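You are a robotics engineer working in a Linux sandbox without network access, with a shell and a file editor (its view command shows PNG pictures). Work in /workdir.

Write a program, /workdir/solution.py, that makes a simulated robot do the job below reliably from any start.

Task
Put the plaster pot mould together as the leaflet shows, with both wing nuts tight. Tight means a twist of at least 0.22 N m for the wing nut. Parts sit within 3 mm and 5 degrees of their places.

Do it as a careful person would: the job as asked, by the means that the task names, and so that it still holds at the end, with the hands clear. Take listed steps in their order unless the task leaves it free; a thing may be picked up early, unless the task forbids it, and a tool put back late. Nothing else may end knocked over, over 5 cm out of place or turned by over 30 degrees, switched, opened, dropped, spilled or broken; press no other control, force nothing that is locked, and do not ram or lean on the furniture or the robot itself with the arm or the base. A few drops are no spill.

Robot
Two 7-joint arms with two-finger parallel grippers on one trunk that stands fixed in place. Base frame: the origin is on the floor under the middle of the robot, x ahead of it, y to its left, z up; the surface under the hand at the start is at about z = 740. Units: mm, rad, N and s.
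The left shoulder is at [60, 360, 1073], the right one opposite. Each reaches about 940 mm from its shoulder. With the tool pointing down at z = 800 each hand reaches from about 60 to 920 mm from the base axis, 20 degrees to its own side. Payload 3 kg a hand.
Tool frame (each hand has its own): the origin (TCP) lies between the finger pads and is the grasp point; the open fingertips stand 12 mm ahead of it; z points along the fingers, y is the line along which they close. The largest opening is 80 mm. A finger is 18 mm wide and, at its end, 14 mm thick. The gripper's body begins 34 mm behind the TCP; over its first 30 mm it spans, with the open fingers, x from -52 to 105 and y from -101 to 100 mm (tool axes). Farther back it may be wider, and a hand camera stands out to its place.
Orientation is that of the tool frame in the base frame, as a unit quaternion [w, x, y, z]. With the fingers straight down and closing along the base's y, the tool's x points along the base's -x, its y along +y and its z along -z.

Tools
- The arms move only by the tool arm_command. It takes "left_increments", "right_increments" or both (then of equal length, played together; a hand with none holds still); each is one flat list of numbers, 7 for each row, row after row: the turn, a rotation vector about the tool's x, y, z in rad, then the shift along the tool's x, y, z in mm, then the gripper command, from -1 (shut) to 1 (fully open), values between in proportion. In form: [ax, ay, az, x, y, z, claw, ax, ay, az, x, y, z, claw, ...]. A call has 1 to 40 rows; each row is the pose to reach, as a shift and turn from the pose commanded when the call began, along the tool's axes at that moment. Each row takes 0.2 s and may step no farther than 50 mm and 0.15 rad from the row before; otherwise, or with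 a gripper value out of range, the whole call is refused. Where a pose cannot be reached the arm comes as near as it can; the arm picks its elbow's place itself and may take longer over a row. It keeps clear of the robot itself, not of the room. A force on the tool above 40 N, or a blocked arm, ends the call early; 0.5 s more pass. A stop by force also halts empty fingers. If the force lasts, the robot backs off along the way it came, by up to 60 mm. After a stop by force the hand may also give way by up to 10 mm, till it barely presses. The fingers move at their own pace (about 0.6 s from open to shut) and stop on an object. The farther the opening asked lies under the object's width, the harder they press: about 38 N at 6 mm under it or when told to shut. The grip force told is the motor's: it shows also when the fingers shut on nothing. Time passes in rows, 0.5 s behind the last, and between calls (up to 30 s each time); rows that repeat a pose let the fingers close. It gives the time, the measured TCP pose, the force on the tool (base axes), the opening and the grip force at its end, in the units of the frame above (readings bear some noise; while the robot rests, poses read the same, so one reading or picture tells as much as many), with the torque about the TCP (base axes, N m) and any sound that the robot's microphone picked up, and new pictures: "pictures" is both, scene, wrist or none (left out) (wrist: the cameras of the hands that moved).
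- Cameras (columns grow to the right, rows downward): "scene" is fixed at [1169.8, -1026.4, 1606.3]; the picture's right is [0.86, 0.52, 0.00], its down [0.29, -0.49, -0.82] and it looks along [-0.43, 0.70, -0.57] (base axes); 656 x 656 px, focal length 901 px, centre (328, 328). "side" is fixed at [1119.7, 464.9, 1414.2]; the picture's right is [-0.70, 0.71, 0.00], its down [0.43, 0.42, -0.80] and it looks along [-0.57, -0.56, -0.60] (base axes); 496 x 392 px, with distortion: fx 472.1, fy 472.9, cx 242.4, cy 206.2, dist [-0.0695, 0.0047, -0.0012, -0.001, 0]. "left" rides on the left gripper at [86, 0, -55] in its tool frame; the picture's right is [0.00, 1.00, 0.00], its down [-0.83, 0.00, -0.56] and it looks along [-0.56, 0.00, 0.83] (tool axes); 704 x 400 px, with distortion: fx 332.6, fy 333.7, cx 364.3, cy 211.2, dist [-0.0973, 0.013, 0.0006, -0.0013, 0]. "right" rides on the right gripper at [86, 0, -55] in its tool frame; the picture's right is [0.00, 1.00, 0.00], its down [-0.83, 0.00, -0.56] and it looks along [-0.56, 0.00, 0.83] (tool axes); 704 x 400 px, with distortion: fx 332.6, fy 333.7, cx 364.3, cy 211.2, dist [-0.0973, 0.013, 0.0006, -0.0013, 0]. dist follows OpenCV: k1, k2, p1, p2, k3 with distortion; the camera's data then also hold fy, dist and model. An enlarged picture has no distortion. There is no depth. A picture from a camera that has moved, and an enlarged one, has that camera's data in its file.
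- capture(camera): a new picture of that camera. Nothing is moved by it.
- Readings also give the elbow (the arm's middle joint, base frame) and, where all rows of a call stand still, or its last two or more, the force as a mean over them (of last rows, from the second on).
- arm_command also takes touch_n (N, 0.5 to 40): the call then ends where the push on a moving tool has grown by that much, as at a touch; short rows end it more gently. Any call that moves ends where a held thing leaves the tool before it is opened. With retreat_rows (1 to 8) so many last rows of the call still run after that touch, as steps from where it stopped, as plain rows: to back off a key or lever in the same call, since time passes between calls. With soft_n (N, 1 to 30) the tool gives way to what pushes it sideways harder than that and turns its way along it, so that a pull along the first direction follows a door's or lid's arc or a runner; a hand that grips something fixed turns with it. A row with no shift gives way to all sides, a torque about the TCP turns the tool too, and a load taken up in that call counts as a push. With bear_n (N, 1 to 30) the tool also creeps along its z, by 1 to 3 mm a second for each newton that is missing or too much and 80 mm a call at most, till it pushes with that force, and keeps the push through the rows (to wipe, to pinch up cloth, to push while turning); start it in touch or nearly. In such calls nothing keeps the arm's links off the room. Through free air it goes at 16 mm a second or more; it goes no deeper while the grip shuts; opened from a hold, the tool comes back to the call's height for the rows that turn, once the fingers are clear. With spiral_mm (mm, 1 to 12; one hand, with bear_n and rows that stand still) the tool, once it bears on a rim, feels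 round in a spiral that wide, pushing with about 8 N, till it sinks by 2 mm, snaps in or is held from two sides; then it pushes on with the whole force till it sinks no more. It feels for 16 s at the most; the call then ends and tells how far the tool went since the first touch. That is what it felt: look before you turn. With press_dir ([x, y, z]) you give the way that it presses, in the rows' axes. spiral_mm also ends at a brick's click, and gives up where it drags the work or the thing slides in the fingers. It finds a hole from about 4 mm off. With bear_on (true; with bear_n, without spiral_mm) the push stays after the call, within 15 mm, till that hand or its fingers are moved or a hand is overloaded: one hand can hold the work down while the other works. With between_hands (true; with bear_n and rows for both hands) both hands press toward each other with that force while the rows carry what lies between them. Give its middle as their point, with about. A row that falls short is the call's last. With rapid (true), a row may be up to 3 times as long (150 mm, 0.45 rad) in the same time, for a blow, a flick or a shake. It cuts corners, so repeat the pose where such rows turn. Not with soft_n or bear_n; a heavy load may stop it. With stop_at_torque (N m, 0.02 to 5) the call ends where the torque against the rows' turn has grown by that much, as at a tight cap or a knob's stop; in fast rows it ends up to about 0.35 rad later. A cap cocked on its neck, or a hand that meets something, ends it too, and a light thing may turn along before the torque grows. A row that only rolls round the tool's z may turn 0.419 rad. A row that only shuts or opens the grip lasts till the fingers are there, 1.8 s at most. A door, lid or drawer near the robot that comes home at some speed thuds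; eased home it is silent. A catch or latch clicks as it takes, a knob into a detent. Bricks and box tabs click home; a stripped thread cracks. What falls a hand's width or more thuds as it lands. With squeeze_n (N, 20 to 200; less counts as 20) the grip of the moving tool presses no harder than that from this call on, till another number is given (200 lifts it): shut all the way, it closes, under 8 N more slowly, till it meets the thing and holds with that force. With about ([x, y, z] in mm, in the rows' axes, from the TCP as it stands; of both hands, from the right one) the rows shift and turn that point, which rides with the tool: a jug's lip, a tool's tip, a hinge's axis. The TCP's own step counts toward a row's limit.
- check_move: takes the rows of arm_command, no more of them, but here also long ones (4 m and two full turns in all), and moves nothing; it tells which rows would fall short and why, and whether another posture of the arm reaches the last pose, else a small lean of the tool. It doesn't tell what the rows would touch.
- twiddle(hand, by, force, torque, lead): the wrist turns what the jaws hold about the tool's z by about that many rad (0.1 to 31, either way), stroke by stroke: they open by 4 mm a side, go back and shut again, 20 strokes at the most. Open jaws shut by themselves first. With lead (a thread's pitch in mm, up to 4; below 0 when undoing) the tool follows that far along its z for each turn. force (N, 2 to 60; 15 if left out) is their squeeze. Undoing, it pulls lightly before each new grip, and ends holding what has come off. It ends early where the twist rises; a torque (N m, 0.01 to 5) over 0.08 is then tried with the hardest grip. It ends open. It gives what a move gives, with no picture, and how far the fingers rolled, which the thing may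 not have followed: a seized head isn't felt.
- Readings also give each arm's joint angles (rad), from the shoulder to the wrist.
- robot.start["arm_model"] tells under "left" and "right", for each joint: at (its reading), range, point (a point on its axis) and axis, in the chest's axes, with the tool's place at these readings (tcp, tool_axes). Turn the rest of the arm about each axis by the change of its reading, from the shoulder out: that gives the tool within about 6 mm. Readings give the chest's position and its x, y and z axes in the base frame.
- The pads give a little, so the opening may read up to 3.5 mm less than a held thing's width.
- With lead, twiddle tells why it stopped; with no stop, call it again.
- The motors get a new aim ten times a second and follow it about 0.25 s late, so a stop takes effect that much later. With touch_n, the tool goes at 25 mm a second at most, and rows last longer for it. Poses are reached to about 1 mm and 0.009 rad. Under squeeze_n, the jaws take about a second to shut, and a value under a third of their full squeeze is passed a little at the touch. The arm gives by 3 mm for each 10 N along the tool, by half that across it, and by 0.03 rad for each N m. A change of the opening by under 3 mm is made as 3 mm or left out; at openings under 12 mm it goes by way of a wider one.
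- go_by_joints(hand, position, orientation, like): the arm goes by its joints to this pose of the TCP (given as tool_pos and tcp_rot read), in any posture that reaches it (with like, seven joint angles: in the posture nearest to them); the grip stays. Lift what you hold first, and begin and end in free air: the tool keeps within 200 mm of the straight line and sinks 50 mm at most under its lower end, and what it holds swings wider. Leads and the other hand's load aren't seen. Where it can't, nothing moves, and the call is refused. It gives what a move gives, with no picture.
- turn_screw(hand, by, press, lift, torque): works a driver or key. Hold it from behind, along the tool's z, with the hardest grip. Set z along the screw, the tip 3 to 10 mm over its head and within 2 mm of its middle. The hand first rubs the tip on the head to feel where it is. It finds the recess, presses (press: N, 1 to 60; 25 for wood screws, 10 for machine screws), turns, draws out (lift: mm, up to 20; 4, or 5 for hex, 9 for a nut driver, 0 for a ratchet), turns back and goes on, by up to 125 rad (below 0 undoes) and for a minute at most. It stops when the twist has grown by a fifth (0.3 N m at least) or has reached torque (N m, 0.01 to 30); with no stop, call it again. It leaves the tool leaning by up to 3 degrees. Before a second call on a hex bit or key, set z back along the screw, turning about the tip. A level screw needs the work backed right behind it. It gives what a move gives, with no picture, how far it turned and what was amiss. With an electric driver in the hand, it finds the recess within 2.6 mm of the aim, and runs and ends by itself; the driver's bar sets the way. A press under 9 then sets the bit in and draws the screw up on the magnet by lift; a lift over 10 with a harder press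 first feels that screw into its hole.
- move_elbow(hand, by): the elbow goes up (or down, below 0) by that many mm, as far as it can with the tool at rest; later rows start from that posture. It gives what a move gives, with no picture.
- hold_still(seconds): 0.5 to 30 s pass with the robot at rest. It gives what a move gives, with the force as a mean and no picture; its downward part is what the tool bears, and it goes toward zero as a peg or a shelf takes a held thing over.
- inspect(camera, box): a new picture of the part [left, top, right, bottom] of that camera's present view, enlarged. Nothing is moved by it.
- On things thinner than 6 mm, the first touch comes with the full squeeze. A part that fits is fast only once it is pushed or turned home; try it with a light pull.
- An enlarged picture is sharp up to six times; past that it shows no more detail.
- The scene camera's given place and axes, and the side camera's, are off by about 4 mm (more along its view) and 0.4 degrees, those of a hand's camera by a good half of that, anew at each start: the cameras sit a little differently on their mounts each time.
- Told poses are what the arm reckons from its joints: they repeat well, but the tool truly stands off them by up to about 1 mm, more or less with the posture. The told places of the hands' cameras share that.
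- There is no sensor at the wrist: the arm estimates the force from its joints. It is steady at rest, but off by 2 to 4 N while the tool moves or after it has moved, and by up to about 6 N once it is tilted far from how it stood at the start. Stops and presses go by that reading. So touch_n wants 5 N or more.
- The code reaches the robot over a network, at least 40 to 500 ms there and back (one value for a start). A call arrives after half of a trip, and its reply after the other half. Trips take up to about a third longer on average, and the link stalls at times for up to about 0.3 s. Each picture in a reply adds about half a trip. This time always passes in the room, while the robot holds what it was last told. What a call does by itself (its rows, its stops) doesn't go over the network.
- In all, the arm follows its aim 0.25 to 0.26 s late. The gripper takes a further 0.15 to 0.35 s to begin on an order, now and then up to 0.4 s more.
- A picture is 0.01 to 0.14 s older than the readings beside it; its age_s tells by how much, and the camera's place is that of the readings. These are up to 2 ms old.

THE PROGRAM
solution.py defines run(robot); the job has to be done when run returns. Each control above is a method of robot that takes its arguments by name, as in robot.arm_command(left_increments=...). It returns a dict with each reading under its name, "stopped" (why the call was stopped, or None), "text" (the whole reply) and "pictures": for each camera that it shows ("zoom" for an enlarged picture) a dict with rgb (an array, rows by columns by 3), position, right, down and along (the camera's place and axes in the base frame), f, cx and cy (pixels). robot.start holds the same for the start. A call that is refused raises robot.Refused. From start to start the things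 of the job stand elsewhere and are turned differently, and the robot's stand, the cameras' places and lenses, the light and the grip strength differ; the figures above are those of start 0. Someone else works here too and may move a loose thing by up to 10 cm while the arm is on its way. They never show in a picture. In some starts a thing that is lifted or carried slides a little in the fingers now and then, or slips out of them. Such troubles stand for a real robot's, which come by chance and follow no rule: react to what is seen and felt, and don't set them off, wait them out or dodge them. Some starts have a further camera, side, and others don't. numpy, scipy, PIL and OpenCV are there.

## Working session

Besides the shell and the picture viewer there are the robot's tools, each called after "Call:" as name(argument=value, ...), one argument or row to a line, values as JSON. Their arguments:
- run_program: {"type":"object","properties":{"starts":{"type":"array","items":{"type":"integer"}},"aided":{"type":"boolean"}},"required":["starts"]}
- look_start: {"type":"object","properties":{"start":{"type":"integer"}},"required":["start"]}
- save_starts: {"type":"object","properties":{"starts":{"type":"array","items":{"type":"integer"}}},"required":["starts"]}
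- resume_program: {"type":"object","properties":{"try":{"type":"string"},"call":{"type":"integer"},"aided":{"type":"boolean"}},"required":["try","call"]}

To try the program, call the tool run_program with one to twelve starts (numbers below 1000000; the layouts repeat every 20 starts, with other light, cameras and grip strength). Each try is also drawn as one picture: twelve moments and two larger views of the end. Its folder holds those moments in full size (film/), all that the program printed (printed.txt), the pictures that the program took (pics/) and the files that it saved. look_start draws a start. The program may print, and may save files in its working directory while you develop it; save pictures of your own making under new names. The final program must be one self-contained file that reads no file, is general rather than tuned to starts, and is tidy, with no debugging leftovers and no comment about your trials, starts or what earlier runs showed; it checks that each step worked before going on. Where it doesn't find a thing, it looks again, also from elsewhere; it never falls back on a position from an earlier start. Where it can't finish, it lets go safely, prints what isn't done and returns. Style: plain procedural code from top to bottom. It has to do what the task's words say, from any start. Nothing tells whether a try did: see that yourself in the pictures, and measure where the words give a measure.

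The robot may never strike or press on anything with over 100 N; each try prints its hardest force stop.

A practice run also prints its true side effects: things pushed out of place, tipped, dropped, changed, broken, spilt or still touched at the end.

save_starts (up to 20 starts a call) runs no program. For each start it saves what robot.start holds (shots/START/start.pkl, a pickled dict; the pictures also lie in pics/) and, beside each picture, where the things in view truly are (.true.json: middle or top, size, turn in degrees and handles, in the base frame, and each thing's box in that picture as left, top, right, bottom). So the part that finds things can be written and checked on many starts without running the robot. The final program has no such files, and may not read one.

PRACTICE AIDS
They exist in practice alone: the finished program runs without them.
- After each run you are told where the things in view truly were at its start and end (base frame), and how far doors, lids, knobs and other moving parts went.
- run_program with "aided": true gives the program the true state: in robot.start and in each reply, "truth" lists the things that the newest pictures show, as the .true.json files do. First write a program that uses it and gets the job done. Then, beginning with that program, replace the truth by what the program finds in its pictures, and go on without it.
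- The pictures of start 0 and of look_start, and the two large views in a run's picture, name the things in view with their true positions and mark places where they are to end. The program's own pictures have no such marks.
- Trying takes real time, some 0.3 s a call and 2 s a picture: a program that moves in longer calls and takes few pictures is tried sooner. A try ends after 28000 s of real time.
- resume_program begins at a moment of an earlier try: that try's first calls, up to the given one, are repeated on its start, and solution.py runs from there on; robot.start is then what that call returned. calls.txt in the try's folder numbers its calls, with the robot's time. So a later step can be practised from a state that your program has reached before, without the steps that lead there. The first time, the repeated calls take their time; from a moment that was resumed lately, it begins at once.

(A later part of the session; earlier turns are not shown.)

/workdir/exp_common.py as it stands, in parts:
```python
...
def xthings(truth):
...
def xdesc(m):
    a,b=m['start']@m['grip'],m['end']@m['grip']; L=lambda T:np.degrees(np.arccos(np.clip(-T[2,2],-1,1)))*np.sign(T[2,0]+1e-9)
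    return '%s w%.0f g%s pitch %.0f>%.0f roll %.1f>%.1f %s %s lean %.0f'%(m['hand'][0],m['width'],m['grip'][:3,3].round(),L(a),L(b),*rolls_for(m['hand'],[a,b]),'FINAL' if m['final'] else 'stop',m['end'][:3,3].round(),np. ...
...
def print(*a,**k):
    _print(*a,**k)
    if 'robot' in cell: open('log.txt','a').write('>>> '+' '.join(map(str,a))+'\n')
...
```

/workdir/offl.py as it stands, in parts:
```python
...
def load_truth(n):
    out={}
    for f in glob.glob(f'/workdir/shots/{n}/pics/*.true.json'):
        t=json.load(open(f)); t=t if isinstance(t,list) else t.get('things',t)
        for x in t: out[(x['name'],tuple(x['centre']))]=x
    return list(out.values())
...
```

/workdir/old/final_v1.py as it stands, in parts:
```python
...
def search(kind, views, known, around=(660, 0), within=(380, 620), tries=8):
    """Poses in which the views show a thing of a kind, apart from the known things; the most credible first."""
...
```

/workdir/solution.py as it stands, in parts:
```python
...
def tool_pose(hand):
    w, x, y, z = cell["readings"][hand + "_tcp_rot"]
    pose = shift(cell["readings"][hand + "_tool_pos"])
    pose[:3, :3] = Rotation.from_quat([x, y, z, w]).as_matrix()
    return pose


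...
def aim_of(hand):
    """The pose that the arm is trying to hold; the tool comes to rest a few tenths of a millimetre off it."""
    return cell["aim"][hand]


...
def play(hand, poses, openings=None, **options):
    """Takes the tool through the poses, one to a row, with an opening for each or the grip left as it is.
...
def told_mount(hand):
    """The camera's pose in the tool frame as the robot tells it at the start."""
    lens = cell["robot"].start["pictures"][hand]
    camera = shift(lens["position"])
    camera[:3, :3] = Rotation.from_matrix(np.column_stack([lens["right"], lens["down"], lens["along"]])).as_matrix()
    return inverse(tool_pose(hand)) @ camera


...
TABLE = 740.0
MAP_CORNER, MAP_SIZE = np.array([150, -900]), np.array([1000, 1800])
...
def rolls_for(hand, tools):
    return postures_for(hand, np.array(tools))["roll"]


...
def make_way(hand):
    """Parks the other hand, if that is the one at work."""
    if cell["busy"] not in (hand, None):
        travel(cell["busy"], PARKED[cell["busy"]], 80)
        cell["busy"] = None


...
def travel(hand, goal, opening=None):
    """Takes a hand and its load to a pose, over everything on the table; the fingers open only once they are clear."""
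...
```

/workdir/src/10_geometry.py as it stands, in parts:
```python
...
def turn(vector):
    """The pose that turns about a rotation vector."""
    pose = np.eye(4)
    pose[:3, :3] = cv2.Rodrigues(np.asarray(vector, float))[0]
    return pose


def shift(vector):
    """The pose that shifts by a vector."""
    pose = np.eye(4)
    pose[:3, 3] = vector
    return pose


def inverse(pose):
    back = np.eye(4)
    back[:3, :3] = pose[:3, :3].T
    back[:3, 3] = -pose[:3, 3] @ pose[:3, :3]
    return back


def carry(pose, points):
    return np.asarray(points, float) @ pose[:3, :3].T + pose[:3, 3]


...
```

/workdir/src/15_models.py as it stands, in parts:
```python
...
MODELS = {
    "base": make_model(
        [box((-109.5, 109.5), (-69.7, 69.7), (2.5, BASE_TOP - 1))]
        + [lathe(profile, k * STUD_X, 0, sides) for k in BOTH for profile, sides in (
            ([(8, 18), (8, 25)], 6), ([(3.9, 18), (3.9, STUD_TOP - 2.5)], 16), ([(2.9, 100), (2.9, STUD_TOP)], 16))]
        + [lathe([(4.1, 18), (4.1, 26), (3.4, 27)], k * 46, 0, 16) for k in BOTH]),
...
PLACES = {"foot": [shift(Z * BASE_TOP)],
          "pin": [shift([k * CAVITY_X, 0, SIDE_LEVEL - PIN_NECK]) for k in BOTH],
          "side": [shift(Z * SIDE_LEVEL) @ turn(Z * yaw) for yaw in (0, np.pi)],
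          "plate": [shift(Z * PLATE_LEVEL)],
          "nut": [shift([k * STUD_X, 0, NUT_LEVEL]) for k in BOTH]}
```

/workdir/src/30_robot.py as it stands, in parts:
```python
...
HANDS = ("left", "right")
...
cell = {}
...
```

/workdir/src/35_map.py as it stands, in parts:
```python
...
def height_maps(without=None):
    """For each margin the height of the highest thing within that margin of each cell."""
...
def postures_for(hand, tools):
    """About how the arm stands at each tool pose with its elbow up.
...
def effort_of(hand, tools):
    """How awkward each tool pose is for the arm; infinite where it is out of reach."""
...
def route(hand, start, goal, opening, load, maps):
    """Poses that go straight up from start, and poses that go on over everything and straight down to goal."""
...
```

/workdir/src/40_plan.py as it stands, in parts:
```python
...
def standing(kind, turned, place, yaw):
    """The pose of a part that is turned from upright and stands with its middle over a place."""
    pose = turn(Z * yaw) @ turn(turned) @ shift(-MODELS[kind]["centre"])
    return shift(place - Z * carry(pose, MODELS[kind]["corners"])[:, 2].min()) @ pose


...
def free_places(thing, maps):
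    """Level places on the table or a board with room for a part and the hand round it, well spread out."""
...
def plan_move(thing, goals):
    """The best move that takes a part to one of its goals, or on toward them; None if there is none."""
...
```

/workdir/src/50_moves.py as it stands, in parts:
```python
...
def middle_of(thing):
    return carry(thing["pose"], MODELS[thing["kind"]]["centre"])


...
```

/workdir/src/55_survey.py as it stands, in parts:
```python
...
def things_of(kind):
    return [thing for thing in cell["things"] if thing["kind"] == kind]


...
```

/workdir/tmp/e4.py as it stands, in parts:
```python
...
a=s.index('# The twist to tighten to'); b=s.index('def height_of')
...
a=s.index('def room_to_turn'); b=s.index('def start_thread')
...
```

View /workdir/tmp/ends057.png

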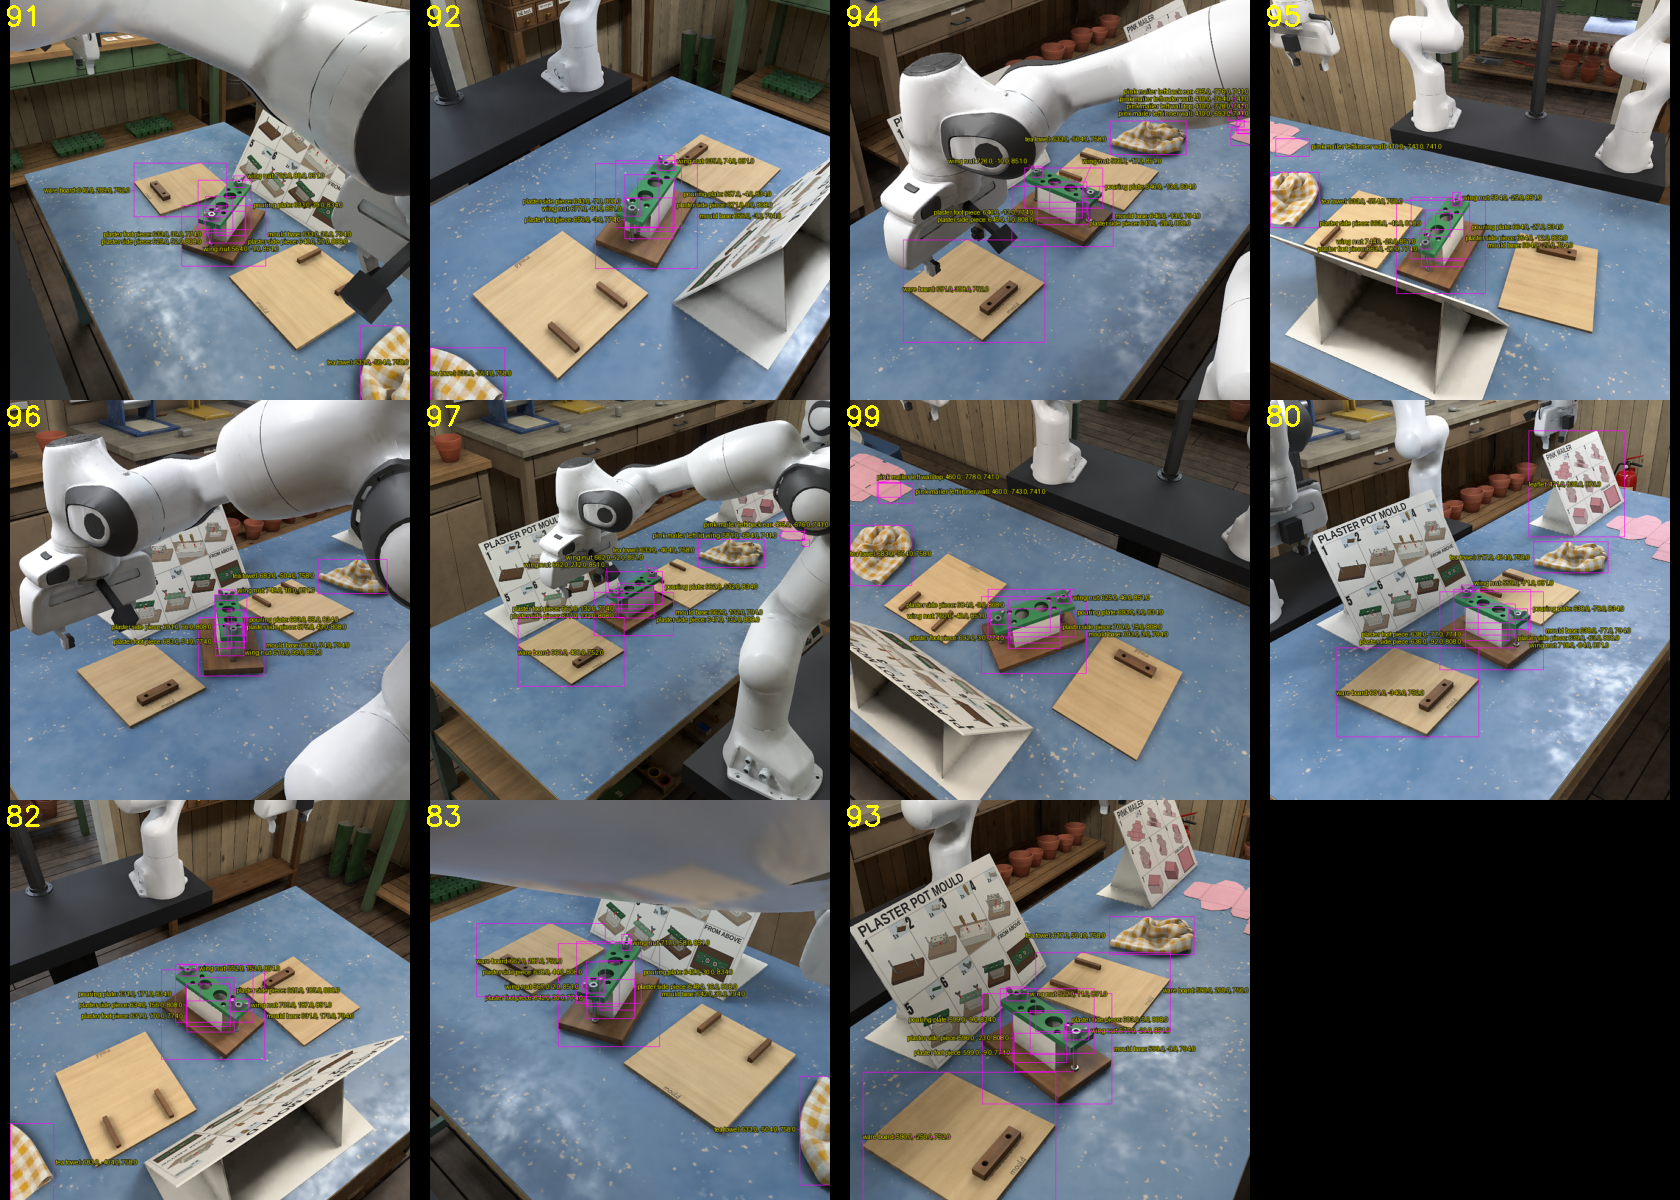

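```bash
cd /workdir
cat runs/057_start98/pics/995_zoom.json | head -c 700; echo; python3 - <<'E'
import json,glob,re,numpy as np
calls=[l.split() for l in open('runs/057_start98/calls.txt')]
ins=[c for c in calls if c[3]=='inspect']
fs=sorted(glob.glob('runs/057_start98/pics/*_zoom.json'),key=lambda f:int(re.search(r'(\d+)_zoom',f).group(1)))
print(len(ins),len(fs))
out=[]
for c,f in zip(ins,fs):
    j=json.load(open(f)); t=float(c[1])
    if 1330<t<2500: out.append('%s/%s t%.0f %s'%(c[0],re.search(r'(\d+)_zoom',f).group(1),t,np.round(j['position']).astype(int).tolist()))
print(len(out)); print(' | '.join(out))
E
```

```text
{"position": [600.9, -62.3, 919.4], "right": [-0.28, 0.96, 0.0042], "down": [0.7914, 0.2283, 0.5671], "along": [0.5434, 0.1621, -0.8237], "f": 375.4, "cx": 355.1, "cy": 189.7, "age_s": 0.14}
412 412
150
604/659 t1337 [455, -23, 1053] | 606/661 t1342 [667, 194, 1052] | 608/663 t1347 [762, 37, 1095] | 610/665 t1351 [577, 137, 1051] | 612/667 t1358 [762, 36, 1095] | 614/669 t1362 [576, 136, 1052] | 618/673 t1370 [751, 4, 941] | 628/684 t1397 [750, 3, 920] | 637/693 t1414 [454, -22, 1052] | 639/695 t1419 [666, 194, 1052] | 641/697 t1424 [761, 36, 1095] | 643/699 t1428 [576, 136, 1052] | 645/701 t1435 [761, 36, 1094] | 647/703 t1439 [577, 136, 1050] | 651/707 t1447 [751, 4, 943] | 659/716 t1471 [750, 4, 924] | 668/725 t1488 [455, -22, 1052] | 670/727 t1493 [666, 194, 1053] | 672/729 t1498 [761, 36, 1094] | 674/731 t1503 [576, 135, 1052] | 676/733 t1508 [763, 33, 1094] | 678/735 t1513 [578, 134, 1051] | 682/739 t1519 [751, 4, 943] | 690/748 t1544 [751, 4, 924] | 696/754 t1557 [456, -22, 1052] | 698/756 t1562 [669, 193, 1052] | 700/758 t1567 [762, 35, 1095] | 702/760 t1571 [577, 135, 1052] | 704/762 t1578 [762, 36, 1095] | 706/764 t1583 [577, 135, 1052] |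 710/768 t1589 [752, 3, 941] | 720/778 t1616 [751, 3, 922] | 729/788 t1634 [456, -22, 1052] | 731/790 t1639 [668, 193, 1052] | 733/792 t1643 [762, 35, 1095] | 735/794 t1648 [577, 135, 1052] | 737/796 t1655 [763, 35, 1094] | 739/798 t1659 [577, 136, 1050] | 743/802 t1667 [752, 2, 940] | 753/812 t1693 [753, 4, 922] | 762/821 t1711 [560, -86, 1104] | 764/824 t1716 [562, 164, 1052] | 766/826 t1720 [492, -24, 1063] | 768/828 t1724 [670, 160, 1064] | 770/830 t1730 [492, -16, 1067] | 772/832 t1734 [672, 166, 1067] | 776/836 t1742 [581, 33, 947] | 784/844 t1765 [588, 6, 936] | 790/850 t1775 [462, -26, 1051] | 792/852 t1780 [676, 190, 1051] | 796/856 t1791 [435, -23, 1142] | 798/858 t1794 [598, -24, 1141] | 800/860 t1796 [631, -24, 1110] | 802/862 t1802 [574, -209, 1049] | 804/865 t1807 [790, -89, 1100] | 806/867 t1812 [585, -169, 1065] | 808/869 t1817 [766, -67, 1108] | 810/871 t1839 [435, -13, 1146] | 812/873 t1842 [599, -13, 1140] | 814/875 t1844 [631, -14, 1110] | 816/877 t1850 [566, -99, 974] | 818/879 t1854 [747, 4, 1018] | 820/881 t1860 [566, -97, 974] | 822/883 t1865 [747, 6, 1017] | 824/885 t1870 [602, -140, 988] | 826/887 t1875 [753, -54, 1024] | 830/891 t1883 [566, -36, 925] | 837/898 t1896 [382, -378, 864] | 844/906 t1908 [405, -460, 946] | 846/908 t1912 [558, -374, 981] | 848/910 t1918 [608, -167, 988] | 850/912 t1922 [761, -83, 1024] | 854/916 t1930 [600, -62, 918] | 862/924 t1948 [600, -64, 898] | 871/933 t1963 [496, -130, 1050] | 873/935 t1969 [807, -22, 1101] | 875/937 t1975 [406, -461, 945] | 877/939 t1980 [558, -373, 983] | 879/941 t1985 [608, -168, 988] | 881/943 t1990 [760, -83, 1024] | 883/945 t1996 [565, -96, 973] | 885/947 t2001 [748, 7, 1017] | 887/950 t2006 [609, -168, 989] | 889/952 t2011 [761, -83, 1024] | 893/956 t2019 [601, -64, 919] | 901/964 t2037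 [601, -64, 900] | 910/973 t2051 [495, -131, 1051] | 912/975 t2056 [615, 84, 1103] | 914/977 t2062 [408, -460, 947] | 916/979 t2066 [557, -374, 983] | 918/981 t2072 [610, -168, 987] | 920/983 t2076 [761, -84, 1024] | 922/985 t2083 [565, -94, 974] | 924/987 t2087 [746, 10, 1016] | 926/989 t2093 [611, -168, 988] | 928/991 t2098 [760, -83, 1023] | 932/995 t2106 [601, -62, 919] | 940/1004 t2125 [602, -64, 899] | 948/1012 t2137 [495, -132, 1052] | 950/1014 t2142 [614, 84, 1104] | 952/1016 t2148 [405, -459, 947] | 954/1018 t2153 [558, -375, 983] | 956/1020 t2158 [609, -167, 988] | 958/1022 t2163 [761, -82, 1025] | 960/1024 t2169 [566, -95, 974] | 962/1026 t2174 [747, 7, 1017] | 964/1028 t2180 [610, -168, 988] | 966/1030 t2184 [761, -81, 1024] | 970/1034 t2193 [602, -62, 919] | 980/1044 t2214 [601, -62, 900] | 987/1052 t2226 [494, -132, 1051] | 989/1054 t2230 [614, 85, 1103] | 991/1056 t2236 [405, -459, 945] | 993/1058 t2241 [558, -374, 983] | 996/1061 t2248 [610, -169, 988] | 998/1063 t2253 [761, -83, 1024] | 1000/1065 t2258 [565, -93, 974] | 1002/1067 t2263 [746, 9, 1018] | 1004/1069 t2268 [610, -170, 988] | 1006/1071 t2273 [762, -84, 1025] | 1010/1075 t2282 [600, -62, 918] | 1019/1084 t2301 [602, -62, 899] | 1026/1091 t2313 [496, -132, 1054] | 1028/1093 t2318 [615, 84, 1105] | 1030/1095 t2324 [408, -460, 948] | 1032/1097 t2329 [559, -375, 982] | 1035/1100 t2336 [608, -167, 988] | 1037/1102 t2340 [762, -83, 1024] | 1039/1105 t2346 [565, -94, 974] | 1041/1107 t2351 [747, 8, 1016] | 1043/1109 t2357 [610, -169, 988] | 1045/1111 t2361 [762, -82, 1024] | 1049/1115 t2369 [600, -56, 919] | 1055/1121 t2381 [488, -296, 859] | 1060/1126 t2392 [606, -59, 908] | 1068/1134 t2405 [496, -132, 1052] | 1070/1136 t2409 [615, 85, 1102] | 1072/1138 t2415 [406, -460, 945] | 1074/1140 t2420 [558,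 -374, 983] | 1076/1142 t2425 [609, -167, 989] | 1078/1144 t2430 [760, -82, 1025] | 1080/1146 t2436 [566, -95, 976] | 1082/1148 t2441 [746, 8, 1019] | 1084/1150 t2446 [609, -169, 988] | 1086/1152 t2451 [761, -82, 1024] | 1090/1156 t2460 [601, -64, 919] | 1098/1165 t2474 [490, -295, 859] | 1107/1174 t2488 [416, -340, 945] | 1109/1176 t2493 [569, -254, 981] | 1111/1178 t2498 [637, -107, 916]
```

```bash
cd /workdir && awk '$2>1280 && $2<1800 {printf "%s:%s%s ", $1, int($2), substr($4,1,1)}' runs/057_start98/calls.txt; cat offl.py | head -40
```

```text
579:1283a 580:1283i 581:1287a 582:1287i 583:1290c 584:1290c 585:1295a 586:1295i 587:1297a 588:1298a 589:1300a 590:1302a 591:1303a 592:1310a 593:1312a 594:1319a 595:1319i 596:1321a 597:1322a 598:1324a 599:1326a 600:1327a 601:1329a 602:1330a 603:1336a 604:1337i 605:1341a 606:1341i 607:1346a 608:1346i 609:1351a 610:1351i 611:1357a 612:1357i 613:1362a 614:1362i 615:1365c 616:1365c 617:1369a 618:1370i 619:1371a 620:1372a 621:1373a 622:1376a 623:1378a 624:1380a 625:1387a 626:1389a 627:1396a 628:1397i 629:1398a 630:1400a 631:1401a 632:1403a 633:1404a 634:1406a 635:1408a 636:1414a 637:1414i 638:1418a 639:1419i 640:1423a 641:1423i 642:1428a 643:1428i 644:1434a 645:1434i 646:1439a 647:1439i 648:1441c 649:1442c 650:1446a 651:1446i 652:1448a 653:1451a 654:1453a 655:1454a 656:1461a 657:1463a 658:1470a 659:1471i 660:1472a 661:1474a 662:1475a 663:1477a 664:1479a 665:1480a 666:1482a 667:1488a 668:1488i 669:1492a 670:1493i 671:1497a 672:1498i 673:1502a 674:1502i 675:1507a 676:1508i 677:1512a 678:1512i 679:1514c 680:1514c 681:1519a 682:1519i 683:1520a 684:1523a 685:1525a 686:1527a 687:1534a 688:1536a 689:1543a 690:1543i 691:1545a 692:1547a 693:1549a 694:1550a 695:1556a 696:1557i 697:1561a 698:1561i 699:1566a 700:1566i 701:1571a 702:1571i 703:1577a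 704:1578i 705:1582a 706:1582i 707:1584c 708:1584c 709:1589a 710:1589i 711:1590a 712:1592a 713:1593a 714:1595a 715:1597a 716:1599a 717:1606a 718:1608a 719:1615a 720:1615i 721:1617a 722:1618a 723:1619a 724:1622a 725:1624a 726:1626a 727:1627a 728:1633a 729:1634i 730:1638a 731:1638i 732:1643a 733:1643i 734:1647a 735:1648i 736:1654a 737:1654i 738:1659a 739:1659i 740:1662c 741:1662c 742:1666a 743:1667i 744:1668a 745:1669a 746:1670a 747:1673a 748:1675a 749:1676a 750:1684a 751:1686a 752:1693a 753:1693i 754:1695a 755:1696a 756:1697a 757:1698a 758:1700a 759:1701a 760:1703a 761:1710a 762:1710i 763:1715a 764:1715i 765:1719a 766:1719i 767:1724a 768:1724i 769:1729a 770:1729i 771:1734a 772:1734i 773:1736c 774:1736c 775:1741a 776:1741i 777:1743a 778:1746a 779:1748a 780:1749a 781:1756a 782:1758a 783:1764a 784:1764i 785:1766a 786:1768a 787:1770a 788:1772a 789:1775a 790:1775i 791:1779a 792:1779i 793:1784a 794:1786m 795:1790a 796:1790i 797:1793a 798:1793i 799:1796a 800:1796i """offline helpers: load library, build things from truth"""
import glob,json,pickle,time,sys
src=''.join(open(f).read() for f in sorted(glob.glob('/workdir/src/*.py')))
exec(src); exec(open('/workdir/exp_common.py').read())
def load_truth(n):
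    out={}
    for f in glob.glob(f'/workdir/shots/{n}/pics/*.true.json'):
        t=json.load(open(f)); t=t if isinstance(t,list) else t.get('things',t)
        for x in t: out[(x['name'],tuple(x['centre']))]=x
    return list(out.values())
def revive(p):
    v={**p,**{k:x for k,x in make_view({'rgb':p['rgb'],'f':0,'cx':0,'cy':0},None).items() if k in('smooth','tint')}}; v['blinds']=[(FINGER,b) for b in p['blinds']]; return v
def loadview(f): return revive(pickle.load(open(f,'rb')))
def load_survey(n):
    d=pickle.load(open(f'/workdir/surveys/{n}.pkl','rb')); cell['mount']=d['mount']
    return [revive(p) for p in d['views']],d['truth'],d['fixed']
```

```bash
cd /workdir && cat > tmp/sim98.py <<'E'
exec(open('/workdir/offl.py').read())
def note(*a,**k): pass
T=load_truth(18) if glob.glob('shots/18/pics/*.true.json') else None
xthings(T); cell['things']=[t for t in cell['things'] if t['kind'] in('leaflet','block board','rail board') and abs(middle_of(t)[1])<600]
for t in cell['things']: print(t['kind'],middle_of(t))
B=shift([679,-25,740])@turn(Z*np.radians(-164)); base={'kind':'base','pose':B,'place':np.eye(4)}; cell['base']=base; cell['things'].append(base)
for k in ('foot','pin','side','plate'):
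    for p in PLACES[k]: cell['things'].append({'kind':k,'pose':B@p,'place':p})
for p,y in (((740,190,749),91),((761,280,749),180)): cell['things'].append({'kind':'nut','pose':shift(p)@turn(Z*np.radians(y))})
M=shift([86,0,-55]); M[:3,:3]=np.column_stack([[0,1,0],[-.83,0,-.56],[-.56,0,.83]])
cell.update(mount={h:M for h in HANDS},busy='left',headroom=16,load=None,barred=[])
within_reach=lambda h,t:True
def show(part):
    part.pop('place',None); pl=free_places(part,height_maps(part)); print('places',np.array(pl).round().tolist())
    goals=[standing(part['kind'],0*X,p,y) for p in pl for y in np.arange(12)*np.pi/6]
    m=plan_move(part,goals or [part['pose']]); print(xdesc(m))
    g=inverse(m['grip']); h=m['hand']
    rise,on=route(h,shift(Z*20)@m['start']@m['grip'],shift(Z*25)@m['end']@m['grip'],58,carry(g,MODELS[part['kind']]['skin']),height_maps(part))
    W=np.array(rise+on); a=postures_for(h,W)
    for i in range(0,len(W),2): print(W[i,:3,3].round(),'str %.0f bend %.2f roll %.2f tw %.2f'%(a['stretch'][i],a['bend'][i],a['roll'][i],a['twist'][i]),effort_of(h,W[i:i+1]).round(1))
    return m
if __name__=='__main__':
    p=things_of('plate')[0]; show(p)
    p['pose']=shift([653,63,751])@turn(Z*np.radians(16))
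    s=things_of('side'); s[0].pop('place'); s[0]['pose']=standing('side',0*X,np.array([480,-330,740.]),0.52); cell['busy']='right'; show(s[1])
E
ls shots | tr '\n' ' '; OMP_NUM_THREADS=1 timeout 200 python3 tmp/sim98.py
```

```text
0 1 10 11 12 13 14 15 16 17 18 19 2 3 4 5 6 7 8 9 leaflet [436.  82. 873.]
block board [ 690. -250.  752.]
rail board [690. 260. 750.]
places [[450.0, -240.0, 740.0], [450.0, -340.0, 740.0], [450.0, 410.0, 740.0]]
l w58 g[ 0.  0. 14.] pitch 0>0 roll -1.5>0.7 FINAL [450. 410. 740.] lean 0
[679. -25. 892.] str 641 bend 0.97 roll -1.52 tw 0.00 [0.9]
[669.  -6. 921.] str 625 bend 0.98 roll -1.41 tw 0.00 [0.9]
[649.  32. 921.] str 589 bend 0.90 roll -1.20 tw 0.00 [0.8]
[629.  70. 921.] str 554 bend 0.84 roll -0.98 tw 0.00 [0.8]
[609. 107. 921.] str 519 bend 0.79 roll -0.78 tw 0.00 [0.7]
[589. 145. 921.] str 486 bend 0.74 roll -0.57 tw 0.00 [0.7]
[569. 183. 921.] str 455 bend 0.70 roll -0.37 tw 0.00 [0.6]
[550. 221. 921.] str 424 bend 0.67 roll -0.18 tw 0.00 [0.6]
[530. 259. 921.] str 396 bend 0.64 roll 0.00 tw 0.00 [0.6]
[510. 297. 921.] str 370 bend 0.63 roll 0.18 tw 0.00 [0.5]
[490. 334. 921.] str 347 bend 0.61 roll 0.35 tw 0.00 [0.5]
[470. 372. 921.] str 327 bend 0.60 roll 0.51 tw 0.00 [0.5]
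[450. 410. 921.] str 310 bend 0.60 roll 0.66 tw 0.00 [0.4]
[450. 410. 864.] str 305 bend 0.41 roll 0.66 tw 0.00 [0.4]
[450. 410. 808.] str 311 bend 0.23 roll 0.66 tw 0.00 [0.4]
[450. 410. 780.] str 317 bend 0.15 roll 0.66 tw 0.00 [0.5]
places [[650.0, -230.0, 750.0], [490.0, -210.0, 740.0], [490.0, 400.0, 740.0]]
r w29 g[ 0. 14. 38.] pitch 0>0 roll 1.0>-0.5 FINAL [ 504. -210.  740.] lean 0
[675. -11. 863.] str 619 bend 0.87 roll 1.02 tw -0.00 [0.9]
[675. -11. 909.] str 621 bend 0.95 roll 1.02 tw -0.00 [0.9]
[638. -51. 909.] str 569 bend 0.85 roll 0.74 tw -0.00 [0.8]
[601. -91. 909.] str 518 bend 0.76 roll 0.45 tw -0.00 [0.7]
[ 564. -130.  909.] str 468 bend 0.69 roll 0.16 tw -0.00 [0.7]
[ 527. -170.  909.] str 418 bend 0.64 roll -0.14 tw -0.00 [0.6]
[ 490. -210.  909.] str 370 bend 0.59 roll -0.45 tw -0.00 [0.5]
[ 490. -210.  856.] str 368 bend 0.45 roll -0.45 tw -0.00 [0.5]
[ 490. -210.  803.] str 373 bend 0.31 roll -0.45 tw -0.00 [0.5]
```

```bash
cd /workdir && python3 - <<'E'
import cv2,numpy as np
ids=[684,812,836,844,850,852,869,924,1121,1126,1165,1178]
t=[]
for i in ids:
    im=cv2.resize(cv2.imread(f'runs/057_start98/pics/{i}_zoom.png'),(480,273)); cv2.putText(im,str(i),(5,25),0,0.9,(0,255,255),2); t.append(im)
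cv2.imwrite('tmp/m98.png',np.vstack([np.hstack(t[i:i+3]) for i in range(0,12,3)]))
E
```

```text
(no output)
```

View /workdir/tmp/m98.png

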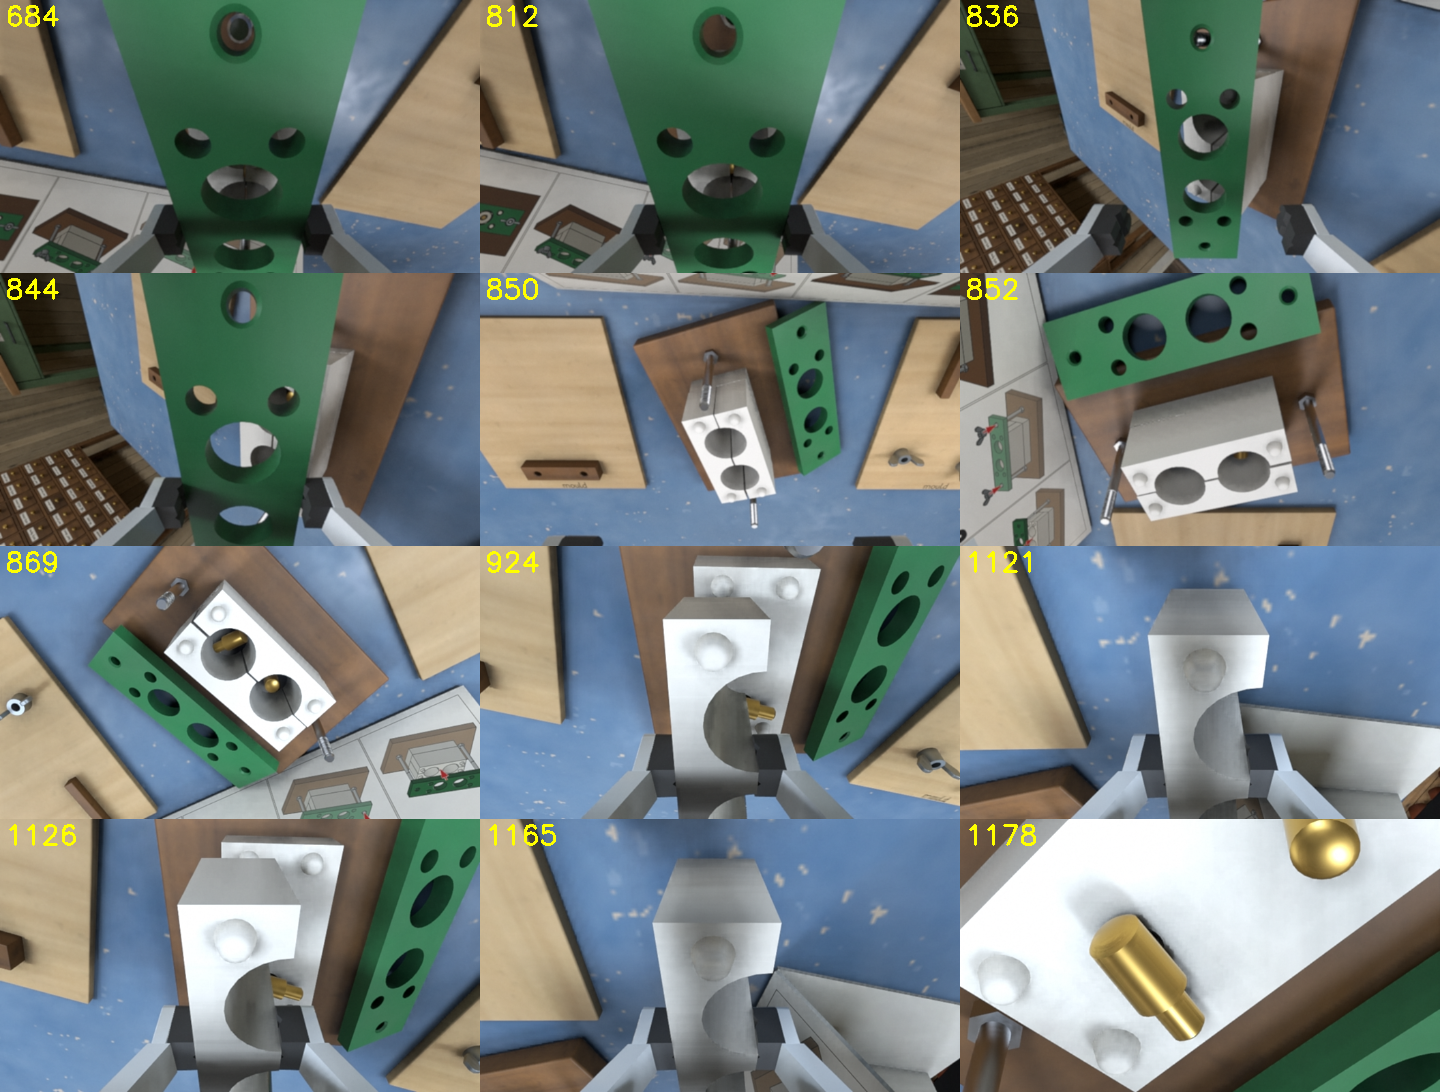

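```bash
cd /workdir && cat > exp_t.py <<'E'

_run=run
def run(robot):
    if not robot.start.get('truth'): return _run(robot)
    np.set_printoptions(precision=2,suppress=True,linewidth=150)
    cell.update(robot=robot, readings=dict(robot.start), opening={hand: 80 for hand in HANDS}, busy="right", load=None,things=[], grips={}, moulds={}, tint={}, clutter=np.full(MAP_SIZE, TABLE, np.float32), headroom=16)
    cell.update(mount={hand: told_mount(hand) for hand in HANDS}, aim={hand: tool_pose(hand) for hand in HANDS})
    def add(k,c,y): cell['things'].append({'kind':k,'pose':shift(c)@turn(Z*np.radians(y))@shift(-MODELS[k]['centre'])})
    add('leaflet',[436,82,873],90); add('rail board',[690,260,750],90); add('block board',[690,-250,752],90); cell['clutter'][467:667,1374:1534]=798
    B=shift([679,-25,740])@turn(Z*np.radians(-164)); base={'kind':'base','pose':B,'place':np.eye(4)}; cell['base']=base; cell['things'].append(base)
    for k in ('foot','pin','side','plate'):
        for p in PLACES[k]: cell['things'].append({'kind':k,'pose':B@p,'place':p})
    add('nut',[740,190,760],91); add('nut',[761,280,760],180)
    def st(h,s):
        r=cell['readings']; print('  at',np.array(r[h+'_tool_pos']),'q',np.array(r[h+'_joint angles']),'elbow',r[h+'_elbow'],s)
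    def show(part):
        part.pop('place',None); pl=free_places(part,height_maps(part)); print('places',np.array(pl).round().tolist())
        m=plan_move(part,[standing(part['kind'],0*X,p,y) for p in pl for y in np.arange(12)*np.pi/6]); h=m['hand']
        goal=shift(Z*25)@m['end']@m['grip']; print(h,m['final'],'goal',goal[:3,3],goal[:3,2],rolls_for(h,[m['start']@m['grip'],goal]))
        travel(h,shift(Z*45)@m['start']@m['grip'],60); st(h,'')
        rise,on=route(h,aim_of(h),goal,58,carry(inverse(m['grip']),MODELS[part['kind']]['skin']),height_maps(part))
        print('  top',max(p[2,3] for p in on)); st(h,play(h,rise+on)); print('  ',cell['readings']['text'][:400])
        travel(h,shift(Z*45)@m['start']@m['grip'],60)
    cell['busy']='right'; make_way('left'); cell['busy']='left'
    p=things_of('plate')[0]; show(p); p['pose']=shift([653,63,751])@turn(Z*np.radians(16))
    s=things_of('side'); s[0].pop('place'); s[0]['pose']=standing('side',0*X,np.array([480,-330,740.]),0.52); make_way('right'); cell['busy']='right'; show(s[1])
E
cat old/final_v1.py exp_t.py > solution.py; python3 -c "import solution"
```

```text
(no output)
```

Call:
run_program(
  starts=[98],
  aided=true,
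)

```text
start 98: the program ran to its end; ended at 45 s after 12 calls; force stops 0; side effects: none; picture: runs/058_start98/film.png
truly, at the start (base frame, mm): mould base middle [709.0, -14.0, 794.0], turned -166.0 degrees; plaster foot piece middle [695.0, -250.0, 763.0], turned 90.0 degrees; drain pin middle [616.0, -349.0, 764.0], turned 74.0 degrees; plaster side piece middle [615.0, -250.0, 775.0], turned -90.0 degrees; drain pin middle [576.0, -224.0, 764.0], turned -116.0 degrees; plaster side piece middle [695.0, 260.0, 775.0], turned 90.0 degrees; pouring plate middle [615.0, 260.0, 767.0], turned 90.0 degrees; wing nut middle [801.0, 233.0, 760.0], turned 123.0 degrees; wing nut middle [727.0, 362.0, 760.0], turned 101.0 degrees; leaflet middle [436.0, 82.0, 873.0], turned 90.0 degrees; ware board middle [690.0, 260.0, 750.0], turned 90.0 degrees; ware board middle [690.0, -250.0, 752.0], turned 90.0 degrees
truly, at the end (base frame, mm): mould base middle [709.0, -14.0, 794.0], turned -166.0 degrees; plaster foot piece middle [695.0, -250.0, 763.0], turned 90.0 degrees; drain pin middle [616.0, -349.0, 764.0], turned 74.0 degrees; plaster side piece middle [615.0, -250.0, 775.0], turned -90.0 degrees; drain pin middle [576.0, -224.0, 764.0], turned -116.0 degrees; plaster side piece middle [695.0, 260.0, 775.0], turned 90.0 degrees; pouring plate middle [615.0, 260.0, 767.0], turned 90.0 degrees; wing nut middle [801.0, 233.0, 760.0], turned 123.0 degrees; wing nut middle [727.0, 362.0, 760.0], turned 101.0 degrees; leaflet middle [438.0, 86.0, 873.0], turned 91.0 degrees; ware board middle [690.0, -250.0, 752.0], turned 90.0 degrees; ware board middle [690.0, 260.0, 750.0], turned 90.0 degrees; tea towel middle [717.0, 554.0, 758.0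], its own corners [[724.0, 540.0, 741.0], [770.0, 646.0, 745.0], [762.0, 639.0, 754.0], [609.0, 478.0, 741.0]], 30% lying open
places [[450.0, -240.0, 740.0], [450.0, -340.0, 740.0], [450.0, 410.0, 740.0]]
left True goal [450.  410.  779.5] [ 0.  0. -1.] [-1.52  0.66]
  at [678.7 -25.  887.9] q [ 0.26  0.81  0.4   1.41 -0.35  0.99 -2.13] elbow [323.0, 257.9, 1237.0] 
  top 920.7505811608356
  at [451.7 410.9 839.5] q [-0.14  0.07  0.01  2.74  0.    0.34 -0.13] elbow [162.9, 373.9, 1382.8] stopped in row 30 (left hand): the arm was blocked (forearm on something outside); the commanded pose is now the measured one
   t: 17.4
left_tool_pos: [451.7, 410.9, 839.5]
left_tcp_rot: [-0.004, 0.001, 1.0, -0.002]
left_wrist_force: [-0.4, -0.5, 0.2]
left_wrist_torque: [-0.19, -0.06, 0.02]
left_finger_gap: 60.0
left_grip_force: 0.1
left_joint angles: [-0.14, 0.07, 0.009, 2.737, 0.003, 0.342, -0.134]
left_elbow: [162.9, 373.9, 1382.8]
right_tool_pos: [469.7, -500.0, 1089.9]
right_tcp_rot: [0.0, 0.001, 1.0, 0.0]
right_wrist
places [[650.0, -230.0, 750.0], [490.0, -210.0, 740.0], [490.0, 400.0, 740.0]]
right True goal [ 490.  -210.   803.3] [ 0.  0. -1.] [ 1.02 -0.45]
  at [674.9 -11.  865. ] q [ 0.44  0.73  0.09  1.54 -0.09  0.88  0.29] elbow [301.9, -237.1, 1254.0] 
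  top 910.9199400390626
  at [ 489.6 -209.9  802.3] q [ 0.11  0.31  0.19  2.53 -0.18  0.31 -1.11] elbow [230.0, -324.8, 1350.0] None
   t: 40.5
left_tool_pos: [469.1, 500.0, 1090.1]
left_tcp_rot: [-0.002, -0.001, 1.0, 0.001]
left_wrist_force: [0.1, 0.6, -0.7]
left_wrist_torque: [-0.07, 0.0, -0.01]
left_finger_gap: 80.0
left_grip_force: 0.1
left_joint angles: [-0.337, -0.363, 0.007, 2.403, 0.002, 1.103, -0.33]
left_elbow: [27.0, 348.0, 1398.0]
right_tool_pos: [489.6, -209.9, 802.3]
right_tcp_rot: [0.001, -0.706, 0.708, 0.001]
right
```

```bash
cd /workdir && cp old/final_v1.py solution.py
```

```text
(no output)
```

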